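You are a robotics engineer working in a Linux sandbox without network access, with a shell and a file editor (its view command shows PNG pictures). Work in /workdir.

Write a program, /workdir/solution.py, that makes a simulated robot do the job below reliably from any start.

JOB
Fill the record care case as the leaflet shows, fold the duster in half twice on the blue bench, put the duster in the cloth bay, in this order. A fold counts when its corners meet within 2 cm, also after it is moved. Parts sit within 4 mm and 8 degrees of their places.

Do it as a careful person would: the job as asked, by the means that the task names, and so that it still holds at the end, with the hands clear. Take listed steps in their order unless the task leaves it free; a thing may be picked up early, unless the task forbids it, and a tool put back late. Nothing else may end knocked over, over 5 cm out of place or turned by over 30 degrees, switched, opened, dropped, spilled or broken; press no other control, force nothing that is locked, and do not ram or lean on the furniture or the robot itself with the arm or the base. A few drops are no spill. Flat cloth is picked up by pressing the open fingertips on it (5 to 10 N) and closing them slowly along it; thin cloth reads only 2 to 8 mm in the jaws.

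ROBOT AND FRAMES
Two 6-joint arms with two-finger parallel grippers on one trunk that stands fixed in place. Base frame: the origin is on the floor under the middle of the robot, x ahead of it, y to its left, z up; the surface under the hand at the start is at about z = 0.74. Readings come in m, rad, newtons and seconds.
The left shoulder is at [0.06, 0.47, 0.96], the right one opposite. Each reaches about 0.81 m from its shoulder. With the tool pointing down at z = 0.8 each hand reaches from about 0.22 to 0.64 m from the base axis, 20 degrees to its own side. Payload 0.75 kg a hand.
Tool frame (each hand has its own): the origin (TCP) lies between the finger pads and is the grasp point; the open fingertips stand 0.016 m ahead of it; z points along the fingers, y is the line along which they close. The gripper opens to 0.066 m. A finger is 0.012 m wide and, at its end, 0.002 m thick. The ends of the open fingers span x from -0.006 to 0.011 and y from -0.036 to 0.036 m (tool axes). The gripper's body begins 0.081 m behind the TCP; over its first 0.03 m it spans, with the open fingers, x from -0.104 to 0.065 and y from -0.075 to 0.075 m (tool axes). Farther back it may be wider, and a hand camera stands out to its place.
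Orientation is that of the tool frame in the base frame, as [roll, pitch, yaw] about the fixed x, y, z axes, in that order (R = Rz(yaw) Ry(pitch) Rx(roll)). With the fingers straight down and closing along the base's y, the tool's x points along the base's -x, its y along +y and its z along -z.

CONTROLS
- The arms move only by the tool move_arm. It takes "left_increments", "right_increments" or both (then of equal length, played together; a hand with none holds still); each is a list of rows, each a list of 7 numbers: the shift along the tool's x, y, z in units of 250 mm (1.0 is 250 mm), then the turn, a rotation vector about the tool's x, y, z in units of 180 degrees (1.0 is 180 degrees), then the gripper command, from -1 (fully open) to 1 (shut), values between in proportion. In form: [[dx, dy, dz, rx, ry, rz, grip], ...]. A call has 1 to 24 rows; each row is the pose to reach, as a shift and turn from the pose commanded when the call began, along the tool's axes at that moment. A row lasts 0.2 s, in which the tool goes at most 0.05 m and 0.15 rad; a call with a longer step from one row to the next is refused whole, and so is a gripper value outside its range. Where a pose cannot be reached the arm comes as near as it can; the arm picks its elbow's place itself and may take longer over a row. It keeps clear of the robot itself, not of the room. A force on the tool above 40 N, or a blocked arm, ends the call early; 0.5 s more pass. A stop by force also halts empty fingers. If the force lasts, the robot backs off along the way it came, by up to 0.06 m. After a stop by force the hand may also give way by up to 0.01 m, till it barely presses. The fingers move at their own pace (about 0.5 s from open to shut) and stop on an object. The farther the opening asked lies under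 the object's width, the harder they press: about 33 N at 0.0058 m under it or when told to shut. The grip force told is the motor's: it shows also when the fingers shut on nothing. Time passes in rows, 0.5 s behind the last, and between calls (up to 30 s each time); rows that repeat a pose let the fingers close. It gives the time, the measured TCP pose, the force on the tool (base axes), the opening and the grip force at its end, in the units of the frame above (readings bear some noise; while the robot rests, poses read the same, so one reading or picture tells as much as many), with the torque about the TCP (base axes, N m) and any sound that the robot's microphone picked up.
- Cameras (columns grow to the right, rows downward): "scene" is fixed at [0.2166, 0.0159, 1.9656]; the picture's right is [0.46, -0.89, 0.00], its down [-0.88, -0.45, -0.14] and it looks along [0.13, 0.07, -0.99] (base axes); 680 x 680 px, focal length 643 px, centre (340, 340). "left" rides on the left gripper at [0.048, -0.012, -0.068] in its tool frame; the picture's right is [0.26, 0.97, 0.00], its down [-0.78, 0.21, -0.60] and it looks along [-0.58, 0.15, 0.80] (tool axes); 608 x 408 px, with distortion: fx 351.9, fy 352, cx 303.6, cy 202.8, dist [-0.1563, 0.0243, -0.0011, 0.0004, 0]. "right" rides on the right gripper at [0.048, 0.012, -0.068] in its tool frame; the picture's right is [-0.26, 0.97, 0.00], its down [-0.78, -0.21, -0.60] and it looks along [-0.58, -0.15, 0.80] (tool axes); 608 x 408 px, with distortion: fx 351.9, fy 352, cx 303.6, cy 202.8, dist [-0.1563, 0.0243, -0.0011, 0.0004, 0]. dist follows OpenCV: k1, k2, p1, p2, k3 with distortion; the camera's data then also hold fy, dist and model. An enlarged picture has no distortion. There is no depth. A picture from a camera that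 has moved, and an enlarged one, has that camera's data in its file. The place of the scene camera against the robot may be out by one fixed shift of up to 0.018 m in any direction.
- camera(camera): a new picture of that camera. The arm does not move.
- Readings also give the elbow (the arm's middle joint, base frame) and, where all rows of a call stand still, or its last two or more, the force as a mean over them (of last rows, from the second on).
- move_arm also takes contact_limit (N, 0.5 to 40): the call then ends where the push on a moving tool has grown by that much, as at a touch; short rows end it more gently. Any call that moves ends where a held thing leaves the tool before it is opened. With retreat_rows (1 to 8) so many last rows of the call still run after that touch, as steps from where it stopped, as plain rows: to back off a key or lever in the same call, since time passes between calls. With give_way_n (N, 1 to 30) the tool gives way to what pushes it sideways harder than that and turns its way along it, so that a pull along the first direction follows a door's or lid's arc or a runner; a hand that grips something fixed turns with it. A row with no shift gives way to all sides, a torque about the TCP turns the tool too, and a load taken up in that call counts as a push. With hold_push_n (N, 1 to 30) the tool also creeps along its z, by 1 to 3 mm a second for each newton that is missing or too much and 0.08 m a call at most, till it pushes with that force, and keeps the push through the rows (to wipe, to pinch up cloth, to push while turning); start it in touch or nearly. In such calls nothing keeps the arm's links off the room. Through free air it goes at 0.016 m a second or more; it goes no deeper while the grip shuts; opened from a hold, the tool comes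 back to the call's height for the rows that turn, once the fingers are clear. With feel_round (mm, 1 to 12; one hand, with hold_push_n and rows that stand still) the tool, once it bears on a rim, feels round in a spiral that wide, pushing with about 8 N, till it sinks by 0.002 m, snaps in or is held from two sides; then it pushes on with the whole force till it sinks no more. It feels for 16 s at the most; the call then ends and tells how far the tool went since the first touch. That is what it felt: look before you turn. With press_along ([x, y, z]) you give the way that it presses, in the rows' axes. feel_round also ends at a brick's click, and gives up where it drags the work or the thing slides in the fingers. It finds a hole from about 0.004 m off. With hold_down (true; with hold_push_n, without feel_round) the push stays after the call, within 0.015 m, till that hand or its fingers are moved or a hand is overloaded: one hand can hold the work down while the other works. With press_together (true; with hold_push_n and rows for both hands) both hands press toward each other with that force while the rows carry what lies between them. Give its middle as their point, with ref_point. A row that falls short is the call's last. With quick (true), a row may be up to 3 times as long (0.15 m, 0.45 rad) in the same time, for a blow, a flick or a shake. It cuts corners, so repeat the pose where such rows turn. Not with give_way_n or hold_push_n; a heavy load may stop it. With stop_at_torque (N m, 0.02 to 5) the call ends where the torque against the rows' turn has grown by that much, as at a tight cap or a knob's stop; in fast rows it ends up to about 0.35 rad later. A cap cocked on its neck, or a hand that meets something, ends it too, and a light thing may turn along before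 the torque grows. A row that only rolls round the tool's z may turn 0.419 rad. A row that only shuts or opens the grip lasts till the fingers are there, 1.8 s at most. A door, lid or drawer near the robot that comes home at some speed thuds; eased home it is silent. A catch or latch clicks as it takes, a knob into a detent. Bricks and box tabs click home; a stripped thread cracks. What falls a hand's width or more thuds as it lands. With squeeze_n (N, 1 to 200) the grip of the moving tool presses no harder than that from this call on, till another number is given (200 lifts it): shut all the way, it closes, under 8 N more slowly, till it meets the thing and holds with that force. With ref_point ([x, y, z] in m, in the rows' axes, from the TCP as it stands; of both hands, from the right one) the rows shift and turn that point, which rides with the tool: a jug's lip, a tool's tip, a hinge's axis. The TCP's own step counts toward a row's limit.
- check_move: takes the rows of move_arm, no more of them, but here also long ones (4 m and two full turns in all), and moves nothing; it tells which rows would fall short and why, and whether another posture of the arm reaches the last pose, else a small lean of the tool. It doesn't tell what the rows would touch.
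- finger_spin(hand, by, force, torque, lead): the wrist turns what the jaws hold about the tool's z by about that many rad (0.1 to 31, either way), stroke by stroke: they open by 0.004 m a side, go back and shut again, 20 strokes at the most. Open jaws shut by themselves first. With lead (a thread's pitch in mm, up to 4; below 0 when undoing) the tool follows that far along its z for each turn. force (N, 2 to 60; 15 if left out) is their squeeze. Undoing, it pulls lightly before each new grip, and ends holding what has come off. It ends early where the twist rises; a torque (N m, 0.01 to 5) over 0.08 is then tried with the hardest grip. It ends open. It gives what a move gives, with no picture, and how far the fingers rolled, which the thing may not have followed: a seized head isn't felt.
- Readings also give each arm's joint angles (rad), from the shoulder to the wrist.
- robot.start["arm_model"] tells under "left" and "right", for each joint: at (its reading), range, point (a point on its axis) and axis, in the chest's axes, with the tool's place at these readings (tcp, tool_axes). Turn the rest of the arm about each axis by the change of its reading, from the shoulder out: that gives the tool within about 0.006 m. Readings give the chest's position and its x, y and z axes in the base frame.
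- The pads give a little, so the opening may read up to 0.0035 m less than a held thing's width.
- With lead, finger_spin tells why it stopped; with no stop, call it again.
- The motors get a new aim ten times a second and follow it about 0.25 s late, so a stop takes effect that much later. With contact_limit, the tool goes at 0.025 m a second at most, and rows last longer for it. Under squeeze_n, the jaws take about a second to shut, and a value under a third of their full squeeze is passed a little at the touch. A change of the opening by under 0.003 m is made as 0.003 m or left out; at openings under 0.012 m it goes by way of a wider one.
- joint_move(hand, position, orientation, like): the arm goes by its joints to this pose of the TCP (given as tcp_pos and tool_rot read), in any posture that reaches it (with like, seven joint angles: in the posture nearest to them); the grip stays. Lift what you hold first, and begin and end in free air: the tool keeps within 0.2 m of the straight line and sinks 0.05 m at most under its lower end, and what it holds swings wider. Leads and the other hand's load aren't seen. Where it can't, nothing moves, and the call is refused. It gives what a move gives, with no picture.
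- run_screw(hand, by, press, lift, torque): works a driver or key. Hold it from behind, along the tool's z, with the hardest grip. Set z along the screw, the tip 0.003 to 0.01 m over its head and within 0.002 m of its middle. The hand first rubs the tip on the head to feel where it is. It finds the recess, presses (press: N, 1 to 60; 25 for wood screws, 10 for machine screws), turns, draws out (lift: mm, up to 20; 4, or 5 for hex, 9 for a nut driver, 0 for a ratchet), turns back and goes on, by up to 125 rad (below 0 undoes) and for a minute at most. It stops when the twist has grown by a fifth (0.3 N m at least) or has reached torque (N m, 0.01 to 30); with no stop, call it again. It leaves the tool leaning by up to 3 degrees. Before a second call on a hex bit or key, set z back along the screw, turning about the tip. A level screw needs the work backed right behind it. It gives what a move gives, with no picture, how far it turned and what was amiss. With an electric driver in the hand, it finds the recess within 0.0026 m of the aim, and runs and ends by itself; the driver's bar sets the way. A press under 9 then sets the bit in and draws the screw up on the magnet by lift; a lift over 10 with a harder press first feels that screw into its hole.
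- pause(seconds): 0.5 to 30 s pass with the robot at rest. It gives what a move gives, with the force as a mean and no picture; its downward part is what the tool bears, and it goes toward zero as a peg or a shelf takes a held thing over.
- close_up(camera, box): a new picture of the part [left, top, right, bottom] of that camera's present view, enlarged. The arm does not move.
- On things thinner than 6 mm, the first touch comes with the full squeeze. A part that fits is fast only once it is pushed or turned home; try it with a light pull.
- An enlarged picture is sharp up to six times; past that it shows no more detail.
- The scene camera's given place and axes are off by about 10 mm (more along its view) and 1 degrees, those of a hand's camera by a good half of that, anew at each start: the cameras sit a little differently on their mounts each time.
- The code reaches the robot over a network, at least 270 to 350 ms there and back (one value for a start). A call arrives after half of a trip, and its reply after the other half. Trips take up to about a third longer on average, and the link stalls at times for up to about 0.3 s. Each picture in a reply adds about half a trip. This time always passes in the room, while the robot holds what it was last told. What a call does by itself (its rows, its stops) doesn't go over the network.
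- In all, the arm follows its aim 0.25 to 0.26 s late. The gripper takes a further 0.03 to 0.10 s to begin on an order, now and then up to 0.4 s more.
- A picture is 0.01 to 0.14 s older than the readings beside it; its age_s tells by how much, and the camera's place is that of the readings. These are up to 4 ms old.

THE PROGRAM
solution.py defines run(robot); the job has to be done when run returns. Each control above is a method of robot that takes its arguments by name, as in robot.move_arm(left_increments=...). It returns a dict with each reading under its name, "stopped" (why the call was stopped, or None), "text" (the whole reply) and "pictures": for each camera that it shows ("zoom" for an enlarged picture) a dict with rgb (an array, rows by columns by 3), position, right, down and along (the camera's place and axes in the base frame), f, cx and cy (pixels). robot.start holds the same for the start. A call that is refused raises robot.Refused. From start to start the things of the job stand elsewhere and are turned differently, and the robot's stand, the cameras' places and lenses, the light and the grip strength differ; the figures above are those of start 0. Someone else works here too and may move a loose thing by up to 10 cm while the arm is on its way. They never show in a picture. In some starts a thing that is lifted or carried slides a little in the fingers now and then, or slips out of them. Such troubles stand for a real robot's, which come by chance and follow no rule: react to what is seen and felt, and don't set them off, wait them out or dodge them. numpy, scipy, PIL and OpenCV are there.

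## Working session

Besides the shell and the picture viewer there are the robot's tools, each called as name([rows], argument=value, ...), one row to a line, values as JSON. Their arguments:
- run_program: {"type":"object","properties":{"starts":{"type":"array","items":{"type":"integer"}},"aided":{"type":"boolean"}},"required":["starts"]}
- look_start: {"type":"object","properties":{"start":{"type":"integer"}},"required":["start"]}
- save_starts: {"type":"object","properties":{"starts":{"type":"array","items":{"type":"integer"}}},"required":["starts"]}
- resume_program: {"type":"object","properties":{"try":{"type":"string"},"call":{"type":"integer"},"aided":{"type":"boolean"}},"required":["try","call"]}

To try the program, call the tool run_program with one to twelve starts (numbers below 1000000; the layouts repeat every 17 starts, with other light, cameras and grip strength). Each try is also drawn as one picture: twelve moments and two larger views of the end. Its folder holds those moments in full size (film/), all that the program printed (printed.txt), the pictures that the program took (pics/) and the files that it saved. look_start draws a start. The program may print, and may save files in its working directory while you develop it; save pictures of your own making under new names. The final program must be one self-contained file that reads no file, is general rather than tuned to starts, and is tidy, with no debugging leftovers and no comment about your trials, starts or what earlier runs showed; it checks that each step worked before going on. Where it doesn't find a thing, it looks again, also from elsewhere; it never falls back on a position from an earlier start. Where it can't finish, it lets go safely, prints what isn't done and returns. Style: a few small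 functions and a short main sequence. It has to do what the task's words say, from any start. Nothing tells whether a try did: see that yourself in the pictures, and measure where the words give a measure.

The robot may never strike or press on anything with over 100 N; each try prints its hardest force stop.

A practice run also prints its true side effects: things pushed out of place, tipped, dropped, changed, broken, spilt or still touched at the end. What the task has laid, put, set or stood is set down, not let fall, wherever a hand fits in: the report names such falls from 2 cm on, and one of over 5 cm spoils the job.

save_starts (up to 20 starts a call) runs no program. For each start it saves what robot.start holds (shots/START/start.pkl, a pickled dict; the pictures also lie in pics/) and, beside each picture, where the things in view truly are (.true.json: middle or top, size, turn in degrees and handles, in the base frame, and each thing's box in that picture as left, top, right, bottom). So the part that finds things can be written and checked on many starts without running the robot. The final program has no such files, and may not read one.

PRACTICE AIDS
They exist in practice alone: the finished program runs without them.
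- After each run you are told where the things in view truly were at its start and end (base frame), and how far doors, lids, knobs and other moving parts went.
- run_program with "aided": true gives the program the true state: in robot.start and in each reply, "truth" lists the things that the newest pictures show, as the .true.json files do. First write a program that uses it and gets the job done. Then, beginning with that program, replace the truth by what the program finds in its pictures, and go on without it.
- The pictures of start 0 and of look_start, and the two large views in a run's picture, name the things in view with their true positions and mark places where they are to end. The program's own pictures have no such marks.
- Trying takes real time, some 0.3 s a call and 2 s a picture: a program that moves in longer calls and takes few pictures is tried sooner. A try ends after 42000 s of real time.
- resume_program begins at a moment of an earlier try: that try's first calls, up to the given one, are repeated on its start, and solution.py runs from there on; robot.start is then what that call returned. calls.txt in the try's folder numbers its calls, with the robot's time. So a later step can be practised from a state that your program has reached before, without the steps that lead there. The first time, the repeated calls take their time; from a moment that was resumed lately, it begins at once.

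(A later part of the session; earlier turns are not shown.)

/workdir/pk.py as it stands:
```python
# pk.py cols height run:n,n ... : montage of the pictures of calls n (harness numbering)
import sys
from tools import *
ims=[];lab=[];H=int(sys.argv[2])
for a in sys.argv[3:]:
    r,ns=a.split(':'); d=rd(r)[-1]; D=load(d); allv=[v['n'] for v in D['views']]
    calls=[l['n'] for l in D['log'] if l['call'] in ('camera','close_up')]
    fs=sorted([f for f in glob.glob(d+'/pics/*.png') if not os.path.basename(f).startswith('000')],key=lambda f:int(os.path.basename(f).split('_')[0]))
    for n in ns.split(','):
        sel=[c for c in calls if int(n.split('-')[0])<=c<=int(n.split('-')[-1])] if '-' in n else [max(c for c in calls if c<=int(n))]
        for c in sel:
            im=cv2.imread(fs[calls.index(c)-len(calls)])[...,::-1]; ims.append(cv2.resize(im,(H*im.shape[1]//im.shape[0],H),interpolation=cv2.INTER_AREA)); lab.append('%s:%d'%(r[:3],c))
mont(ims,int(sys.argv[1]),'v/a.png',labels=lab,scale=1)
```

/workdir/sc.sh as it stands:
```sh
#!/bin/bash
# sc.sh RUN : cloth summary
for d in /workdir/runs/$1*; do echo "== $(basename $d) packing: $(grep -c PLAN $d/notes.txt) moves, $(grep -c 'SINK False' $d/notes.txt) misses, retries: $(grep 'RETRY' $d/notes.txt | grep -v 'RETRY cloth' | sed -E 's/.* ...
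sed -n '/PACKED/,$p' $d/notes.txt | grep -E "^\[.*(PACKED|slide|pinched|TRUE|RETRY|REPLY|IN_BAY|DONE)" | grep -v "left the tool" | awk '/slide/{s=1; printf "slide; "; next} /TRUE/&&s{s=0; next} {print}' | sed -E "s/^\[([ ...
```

```bash
cd /workdir && ./sc.sh 126
```

```text
== 126_start60 packing: 12 moves, 3 misses, retries: 
273 PACKED;slide; [318 820] pinched [r 1.7 l 1.7];334 released [294 297 4 4 292 295] top 0.752;367 pinched [r 3.6 l 2.6];383 released [7 9 2 5 5 6] top 0.751;415 pinched [r 3.6];425 released [5 8 2 3 4 6] top 0.766;431 END [5 8 2 3 4 6] top 0.766;431 IN_BAY False;
<run_path>.Unfinished: the duster does not lie folded in its bay
== 126_start61 packing: 10 moves, 1 misses, retries: 
227 PACKED;slide; [269 707] pinched [r 1.7 l 1.8];285 released [299 299 3 1 299 299] top 0.753;316 pinched [r 1.7 l 3.1];331 released [14 16 2 2 16 18] top 0.766;362 pinched [r 2.3];372 released [14 16 4 3 15 16] top 0.772;378 END [14 16 4 3 15 16] top 0.772;378 IN_BAY True;378 DONE;
== 126_start62 packing: 11 moves, 1 misses, retries: rb 'stopped in row 6 (left hand): the held thing l;
241 PACKED;slide; [283 743] pinched [r 1.7 l 1.8];299 released [298 300 2 4 296 298] top 0.752;328 pinched [r 1.7 l 4.0];343 released [4 4 1 3 3 3] top 0.763;375 pinched [r 2.2];386 released [14 16 6 2 14 15] top 0.773;392 END [14 16 6 2 14 15] top 0.773;392 IN_BAY True;392 DONE;
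== 126_start63 packing: 7 moves, 1 misses, retries: 

<run_path>.Unfinished: the record brush is out of reach
== 126_start64 packing: 11 moves, 7 misses, retries: 
267 PACKED;slide; [310 795] pinched [r 1.9 l 1.9];326 released [298 298 2 1 298 298] top 0.749;359 pinched [r 2.2 l 3.3];374 released [3 3 1 2 2 2] top 0.75;405 pinched [r 2.6];415 released [17 16 5 1 12 12] top 0.767;421 END [17 16 5 1 12 12] top 0.767;421 IN_BAY True;421 DONE;
== 126_start65 packing: 13 moves, 0 misses, retries: rw 'the record weight is not where it was');
262 PACKED;slide; [304 821] pinched [r 2.0 l 2.0];320 released [295 296 2 1 296 297] top 0.749;353 pinched [r 2.4 l 3.7];369 released [4 4 3 2 4 5] top 0.753;402 pinched [r 2.7];412 released [8 6 6 2 3 1] top 0.765;418 END [8 6 6 2 3 1] top 0.765;418 IN_BAY True;418 DONE;
```

```bash
cd /workdir
for s in 60 61 62 64 65; do echo == $s; sed -n '/PACKED/,$p' runs/126_start$s/notes.txt | grep -E "tip|pressed|TRUE|see r" | tail -6 | sed -E "s/np.float64//g; s/[()']//g; s/, / /g; s/^\[([0-9]+) [0-9]+\]/\1/; s/  +/ /g" | cut -c1-120; done; python3 pk.py 4 230 126_start60:395-416,431 126_start61:344-363,378 126_start62:356-376,392 126_start64:386-406,421 126_start65:383-403,418
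```

```text
== 60
383 TRUE released [[-126,380,1],[-127,373,3],[-132,374,2],[-127,378,1]] d [7 9 2 5 5 6] top 0.751
395 see r [[-125,226],[28,234],[25,385],[-132,379]] spans [[153,156],[153,151]] off [[6,1],[5,-6],[0,-5],[5,-1]]
400 tip [-6,1,0]
402 pressed [r [1,3,3] roll 0.049 lean 0.46 26.0]
425 TRUE released [[96,119,23],[93,123,25],[94,126,26],[96,120,25]] d [5 8 2 3 4 6] top 0.766
431 TRUE END [[96,119,23],[93,123,25],[94,126,26],[96,120,25]] d [5 8 2 3 4 6] top 0.766
== 61
331 TRUE released [[-127,374,1],[-129,388,2],[-130,390,1],[-128,372,1]] d [14 16 2 2 16 18] top 0.766
343 see r [[-148,221],[5,236],[27,379],[-131,389]] spans [[154,158],[169,144]] off [[4,-15],[2,-1],[1,1],[3,-17]]
348 tip [-13,-1,0]
350 pressed [r [2,2,3] roll 0.054 lean 0.36 23.0]
372 TRUE released [[66,138,7],[80,139,8],[81,142,7],[65,142,7]] d [14 16 4 3 15 16] top 0.772
378 TRUE END [[66,138,7],[80,139,8],[81,142,7],[65,142,7]] d [14 16 4 3 15 16] top 0.772
== 62
343 TRUE released [[-131,372,1],[-133,373,4],[-133,375,2],[-132,372,1]] d [4 4 1 3 3 3] top 0.763
355 see r [[-130,224],[25,244],[21,385],[-133,378]] spans [[157,153],[154,141]] off [[2,-6],[0,-5],[0,-3],[1,-6]]
360 tip [-12,4,0]
362 pressed [r [-2,1,3] roll 0.047 lean 0.52 22.0]
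386 TRUE released [[47,158,7],[37,167,10],[36,169,9],[50,163,8]] d [14 16 6 2 14 15] top 0.773
392 TRUE END [[47,158,7],[37,167,10],[36,169,9],[50,163,8]] d [14 16 6 2 14 15] top 0.773
== 64
374 TRUE released [[-129,374,1],[-130,373,4],[-131,375,3],[-130,374,2]] d [3 3 1 2 2 2] top 0.75
386 see r [[-118,227],[34,242],[20,391],[-132,376]] spans [[153,152],[150,150]] off [[3,-2],[2,-3],[1,-1],[2,-2]]
391 tip [-7,0,0]
393 pressed [r [0,1,2] roll 0.054 lean 0.51 24.0]
415 TRUE released [[96,125,17],[83,135,12],[84,135,12],[93,129,16]] d [17 16 5 1 12 12] top 0.767
421 TRUE END [[96,125,17],[83,135,12],[84,135,12],[93,129,16]] d [17 16 5 1 12 12] top 0.767
== 65
369 TRUE released [[-127,383,1],[-130,384,3],[-130,386,2],[-129,381,1]] d [4 4 3 2 4 5] top 0.753
381 see r [[-129,235],[27,242],[24,392],[-129,388]] spans [[156,153],[153,150]] off [[2,-5],[-1,-4],[-1,-2],[0,-7]]
386 tip [-10,-2,0]
388 pressed [r [0,2,2] roll 0.052 lean 0.48 23.0]
412 TRUE released [[67,154,7],[60,157,9],[61,156,8],[61,155,7]] d [8 6 6 2 3 1] top 0.765
418 TRUE END [[67,154,7],[60,157,9],[61,156,8],[61,155,7]] d [8 6 6 2 3 1] top 0.765
```

View /workdir/v/a.png

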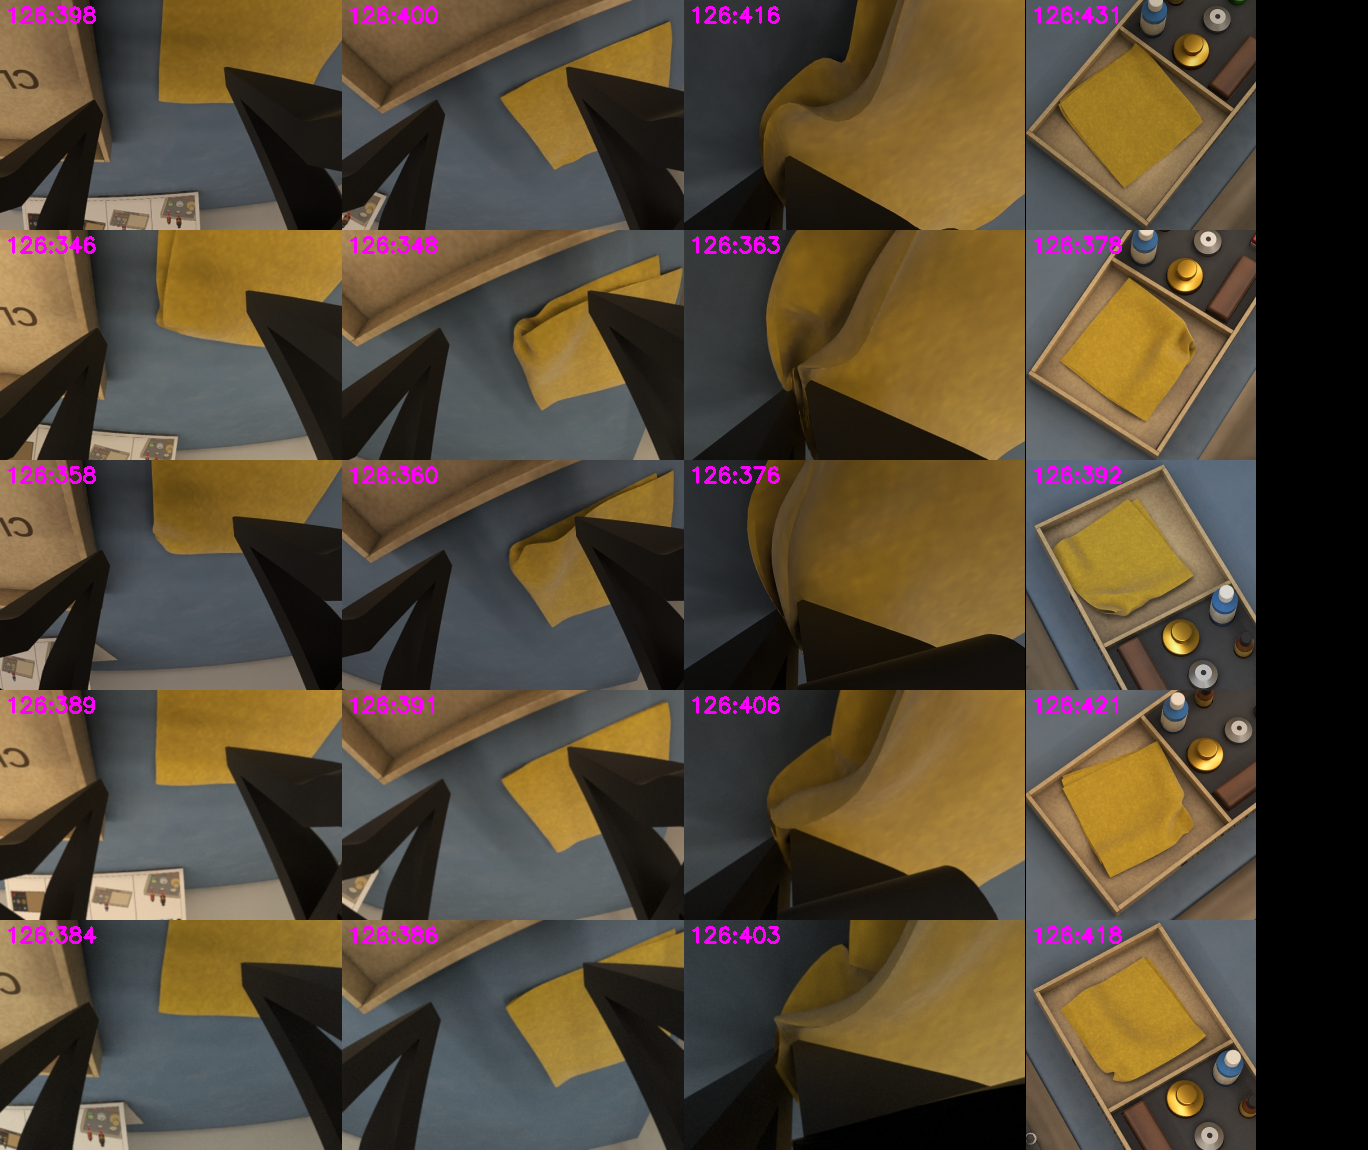

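```bash
cd /workdir && wc -l src/*.py && ls
```

```text
  112 src/10_geometry.py
  168 src/20_vision.py
  189 src/25_parts.py
  260 src/30_arm.py
  149 src/35_scene.py
  153 src/40_plan.py
  182 src/50_pack.py
  340 src/60_cloth.py
 1553 total
__pycache__
bak
build.sh
cache
case0.py
cl.py
cl.sh
core.py
cs.sh
dev.py
e1.py
e10.py
e11.py
e12.py
e13.py
e14.py
e15.py
e16.py
e17.py
e18.py
e19.py
e2.py
e20.py
e21.py
e22.py
e23.py
e24.py
e25.py
e26.py
e27.py
e28.py
e29.py
e3.py
e30.py
e31.py
e32.py
e33.py
e4.py
e40.py
e41.py
e42.py
e43.py
e44.py
e45.py
e46.py
e47.py
e48.py
e49.py
e5.py
e50.py
e51.py
e52.py
e53.py
e54.py
e55.py
e56.py
e57.py
e6.py
e7.py
e8.py
e9.py
f2.py
f3.py
fin.py
fit1.pkl
fit2.pkl
fl.sh
idx.py
kin0.py
kin1.py
lib0.py
mont.py
ms.sh
nt.sh
o1.txt
o2.txt
ov.py
p3.py
pics
pk.py
prof.py
runs
sc.sh
shots
show.py
sm.sh
solution.py
src
start0
t1.py
t10.py
t11.py
t12.py
t13.py
t14.py
t15.py
t2.py
t20.py
t21.py
t22.py
t23.py
t24.py
t25.py
t26.py
t27.py
t28.py
t3.py
t30.py
t31.py
t32.py
t33.py
t34.py
t4.py
t5.py
t6.py
t7.py
t8.py
t9.py
tools.py
tr.py
trc.py
v
vis0.py
```

```bash
cd /workdir && cat src/10_geometry.py src/20_vision.py
```

```text
"""Fill the record care case, fold the duster twice and lay it in the cloth bay.

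All poses are 4x4 matrices in one room frame: that of the scene camera, levelled on the case.
The case also serves as the target on which both arms are calibrated.
"""
from collections import namedtuple
from contextlib import suppress
from copy import copy
from functools import cache
from itertools import product

import cv2
import numpy as np
from scipy.optimize import least_squares
from scipy.spatial import ConvexHull
from scipy.spatial.transform import Rotation

BENCH = 0.74


class Unfinished(Exception):
    """A step of the job could not be done."""


class Retry(Exception):
    """Things are not as they were seen, or an arm was stopped; the step begins anew with a fresh look."""


# ---------------------------------------------------------------- geometry

def pose(shift=(0, 0, 0), turn=(0, 0, 0)):
    T = np.eye(4)
    T[:3, :3] = cv2.Rodrigues(np.array(turn, float))[0]
    T[:3, 3] = shift
    return T


def flat(x, y, z, yaw=0.0):
    return pose((x, y, z), (0, 0, yaw))


def inv(T):
    U = np.eye(4)
    U[:3, :3] = T[:3, :3].T
    U[:3, 3] = -U[:3, :3] @ T[:3, 3]
    return U


def apply(T, points):
    return np.asarray(points) @ T[:3, :3].T + T[:3, 3]


def twist(T):
    """Shift and rotation vector of a pose."""
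    return np.r_[T[:3, 3], Rotation.from_matrix(T[:3, :3]).as_rotvec()]


def bearing(v):
    return np.arctan2(v[1], v[0])


def heading(T):
    return bearing(T[:, 0])


def raised(T, height):
    return pose((0, 0, height)) @ T


def blend(A, B, share):
    step = share * twist(inv(A) @ B)
    return A @ pose(step[:3], step[3:])


def tool(point, yaw, tilt=0.0):
    """Tool pose with the fingers down, leaning by tilt toward the heading yaw; they close across it."""
    return pose(point, (0, 0, yaw)) @ pose(turn=(0, np.pi - tilt, 0))


def unit(v):
    return v / (np.linalg.norm(v, axis=-1, keepdims=True) + 1e-12)


def lift(points, z):
    return np.c_[points, np.broadcast_to(z, len(points))]


def grid(*axes):
    return np.stack(np.meshgrid(*axes, indexing="ij"), -1).reshape(-1, len(axes))


def outside(core, radius, points):
    """Signed distance in the plane from a rectangle of half size core, grown by radius."""
    d = np.abs(points[..., :2]) - core
    return np.linalg.norm(np.maximum(d, 0), axis=-1) + np.minimum(d.max(-1), 0) - radius


def outline(core, radius, spacing):
    """Points round that grown rectangle, and their outward normals."""
    points, normals = [], []
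    if radius > 0:
        count = 4 * int(np.ceil(radius * np.pi / 2 / spacing))
        angle = (np.arange(count) + 0.5) * 2 * np.pi / count
        normals.append(np.c_[np.cos(angle), np.sin(angle)])
        points.append(np.sign(normals[0]) * core + radius * normals[0])
    for axis, sign in product((0, 1), (-1, 1)):
        count = int(2 * core[1 - axis] / spacing)
        along = ((np.arange(count) + 0.5) / max(count, 1) * 2 - 1) * core[1 - axis]
        normals.append(np.tile(sign * np.eye(2)[axis], (count, 1)))
        points.append(normals[-1] * (core[axis] + radius) + np.outer(along, np.eye(2)[1 - axis]))
    return np.vstack(points), np.vstack(normals)


# ---------------------------------------------------------------- pictures

class View:
    """A picture with its lens and its camera's pose: as told, and as corrected (T)."""

    def __init__(self, picture):
        self.rgb = picture["rgb"]
        self.smooth = cv2.GaussianBlur(self.rgb.astype(np.float32), (0, 0), 0.8)
        self.focal = np.array([picture["f"], picture.get("fy", picture["f"])])
        self.centre = np.array([picture["cx"], picture["cy"]]) - 0.5
        self.dist = np.array(picture.get("dist", np.zeros(5)), float)
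        axes = np.column_stack([picture[k] for k in ("right", "down", "along")])
        self.told = self.T = pose(picture["position"], Rotation.from_matrix(axes).as_rotvec())
        self.hidden = np.zeros(self.rgb.shape[:2], np.uint8)
        sample = self.smooth[::8, ::8].reshape(-1, 3) + 8
        blue = sample[:, 2] / sample[:, 0]
        self.bench = np.median(sample[blue >= np.quantile(blue, 0.7)], axis=0)  # the bluest large thing in a wide view

    def project(self, points):
        d = (points - self.T[:3, 3]) @ self.T[:3, :3]
        depth = np.maximum(d[..., 2], 1e-3)
        x, y = d[..., 0] / depth, d[..., 1] / depth
        k1, k2, p1, p2, k3 = self.dist
        r2 = np.minimum(x * x + y * y, 2.0)
        gain = 1 + r2 * (k1 + r2 * (k2 + r2 * k3))
        bent = [x * gain + 2 * p1 * x * y + p2 * (r2 + 2 * x * x), y * gain + 2 * p2 * x * y + p1 * (r2 + 2 * y * y)]
        return np.stack(bent, -1) * self.focal + self.centre

    def shows(self, pixels, margin=3):
        height, width = self.hidden.shape
        u, v = np.moveaxis(np.clip(pixels, 0, (width - 1, height - 1)).astype(int), -1, 0)
        return (u >= margin) & (u < width - margin) & (v >= margin) & (v < height - margin) & (self.hidden[v, u] == 0)

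    def colours(self, pixels):
        """Colours at a table of pixels (rows x columns x 2)."""
        return cv2.remap(self.smooth, pixels.astype(np.float32), None, cv2.INTER_LINEAR, borderMode=cv2.BORDER_REPLICATE)

    def tints(self, pixels):
        """Those colours against that of the bench, as PAINTS has them."""
        return np.log((self.colours(pixels) + 8) / self.bench) @ np.array([[3, 0, 1], [-3, -3, 1], [0, 3, 1]]) / 3

    def top_view(self, xs, ys, z):
        """The picture as a map of the plane at height z, and where it is known."""
        pixels = self.project(lift(grid(xs, ys), z)).reshape(len(xs), len(ys), 2)
        return self.colours(pixels), self.shows(pixels)


def edge_pixels(view, edges, T):
    """Those edge points of a model at T that the view can see, with their pixels and normals there."""
    points, tangents = edges(apply(inv(T), view.T[:3, 3]))
    pixels = view.project(apply(T, points))
    along = unit(view.project(apply(T, points + 1e-4 * tangents)) - pixels)
    seen = view.shows(pixels)
    return points[seen], pixels[seen], along[seen] @ [[0, -1], [1, 0]]


def find_edges(view, pixels, normals, span, signed):
    """Offset and strength of the sharpest step in colour (signed: rise in red) along each normal."""
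    steps = np.arange(-span - 1, span + 1.01, 0.5)
    line = pixels[:, None] + steps[:, None] * normals[:, None]
    side = (normals @ [[0, 1], [-1, 0]])[:, None]
    profile = sum(view.colours(line + k * side) for k in (-1, 0, 1)) / 3
    rise = profile[:, 2:] - profile[:, :-2]
    rise = rise[..., 0] if signed else np.linalg.norm(rise, axis=-1) / 1.5
    peak = (rise[:, 1:-1] >= rise[:, :-2]) & (rise[:, 1:-1] >= rise[:, 2:])
    merit = peak * np.sqrt(np.maximum(rise[:, 1:-1], 0)) * np.exp(-0.7 * (steps[2:-2] / span) ** 2)
    best = merit.argmax(1)
    a, b, c = (rise[np.arange(len(best)), best + k] for k in range(3))
    offset = steps[best + 2] + 0.25 * np.clip((a - c) / np.minimum(a - 2 * b + c, -1e-6), -1, 1)
    return offset, np.where(merit.max(1) > 0, b, 0)


def align(view, edges, T, sigma, spans, signed=False):
    """Move a model from T, about as far as sigma allows, till its edges lie on those of the picture.

    Gives the pose, the share of its edges that were found there, and the pose's information matrix.
    """
    start, prior, share, information = T, np.diag(1 / np.square(sigma)), 0.0, np.zeros((6, 6))
    for span in spans:
        points, pixels, normals = edge_pixels(view, edges, T)
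        if len(points) < 25:
            return T, 0.0, information
        offset, strength = find_edges(view, pixels, normals, span, signed)
        moved = [view.project(apply(T @ pose(d[:3], d[3:]), points)) for d in 1e-6 * np.eye(6)]
        J = ((np.array(moved) - pixels) * normals).sum(-1).T / 1e-6
        drift, step = twist(inv(start) @ T), np.zeros(6)
        for scale in span / np.array([1.5, 2.5, 4, 4]):
            weight = np.clip((strength - 1.5) / 6, 0, 1) / (1 + ((offset - J @ step) / scale) ** 2) / scale ** 2
            information = J.T @ (weight[:, None] * J) / 4
            step = np.linalg.solve(information + prior, J.T @ (weight * offset) / 4 - prior @ drift)
        T = T @ pose(step[:3], step[3:])
        share = np.mean((np.abs(offset - J @ step) < span / 2) & (strength > 3))
    return T, share, information


# ---------------------------------------------------------------- the case

FLOOR, FOAM, RIM = 0.006, 0.018, 0.030
DEPTH = FOAM - FLOOR
CASE = np.array([0.1025, 0.185])
TRAY = (0.0, -0.098), (0.0965, 0.081), 0.0
BAY = (0.0, 0.084), (0.0965, 0.095), 0.0
POCKETS = {  # middle, half size and radius, in the order of the leaflet
    "bubble level": ((0.0, -0.158), (0, 0), 0.015),
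    "single adapter": ((0.0, -0.109), (0, 0), 0.020),
    "record weight": ((0.0, -0.049), (0, 0), 0.026),
    "spare stylus pod": ((-0.066, -0.154), (0.016, 0.016), 0.0),
    "record brush": ((-0.066, -0.070), (0.017, 0.047), 0.0),
    "stylus fluid bottle": ((0.066, -0.102), (0, 0), 0.013),
    "stylus brush": ((0.066, -0.154), (0, 0), 0.010),
    "wash bottle": ((0.066, -0.046), (0, 0), 0.018),
}


def within(shape, points):
    middle, core, radius = shape
    return -outside(core, radius, points[..., :2] - middle)


def case_edges(eye):
    """The edges of the case that can be seen from eye, each directed with its lighter side to the left."""
    found = []

    def depth(shape, points, z):
        return within(shape, eye + (points - eye) * (z - eye[2]) / (points[:, 2:] - eye[2]))

    def add(points, lighter, seen):
        found.append((points[seen], lift(lighter[seen] @ [[0, -1], [1, 0]], 0)))

    for pocket in POCKETS.values():
        points, out = outline(pocket[1], pocket[2], 0.003)
        top, bottom = lift(points + pocket[0], FOAM), lift(points + pocket[0], FLOOR)
        add(top, -out, (depth(pocket, top, FLOOR) > 0.001) & (depth(TRAY, top, RIM) > 0.001))
        add(top, out, (depth(pocket, top, FLOOR) < -0.003) & (depth(TRAY, top, RIM) > 0.001))
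        add(bottom, -out, (depth(pocket, bottom, FOAM) > 0.001) & (depth(TRAY, bottom, RIM) > 0.001))
    points, out = outline(CASE, 0, 0.006)
    add(lift(points, RIM), -out, ((eye[:2] - points) * out).sum(1) < -0.005)
    points, out = outline(TRAY[1], 0, 0.006)
    facing = ((eye[:2] - points - TRAY[0]) * out).sum(1)
    add(lift(points + TRAY[0], RIM), out, facing > 0.005)
    add(lift(points + TRAY[0], FOAM), out, facing < -0.005)
    return tuple(np.vstack(part) for part in zip(*found))


def match_case(view, around, span, yaws):
    """Where a map of the case's light wood best matches the view, within span of a point."""
    cell, half = 0.004, 0.22
    ticks = np.arange(-span - half, span + half, cell)
    colours, known = view.top_view(around[0] + ticks, around[1] + ticks, BENCH + FOAM)
    wood = np.clip((colours[..., 0] - 0.75 * colours[..., 2]) / np.median(view.smooth[..., 1]), 0.25, 0.6)
    wood = np.where(known, wood - 0.4, 0).astype(np.float32)
    inner, best = np.arange(-half, half, cell), (-np.inf,)
    for yaw in yaws:
        points = apply(flat(0, 0, 0, -yaw), lift(grid(inner, inner), 0))
        light = (within(TRAY, points) < 0) | np.any([within(p, points) > 0.001 for p in POCKETS.values()], axis=0)
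        edge = outside(CASE, 0, points)
        model = np.where(edge < 0, np.where(within(BAY, points) > 0.01, 0.3, 2.0 * light - 1), -1.0 * (edge < 0.012))
        scores = cv2.matchTemplate(wood, model.reshape(len(inner), -1).astype(np.float32), cv2.TM_CCORR)
        _, score, _, (column, row) = cv2.minMaxLoc(scores)
        if score > best[0]:
            best = score, flat(around[0] + ticks[row] + half, around[1] + ticks[column] + half, BENCH, yaw)
    return best[1]


def fit_case(view, guess, sigma=(0.02, 0.02, 0.02, 0.05, 0.05, 0.1), spans=(12, 9, 6, 4, 2.5, 1.5, 1.5)):
    return align(view, case_edges, guess, sigma, spans, signed=True)
```

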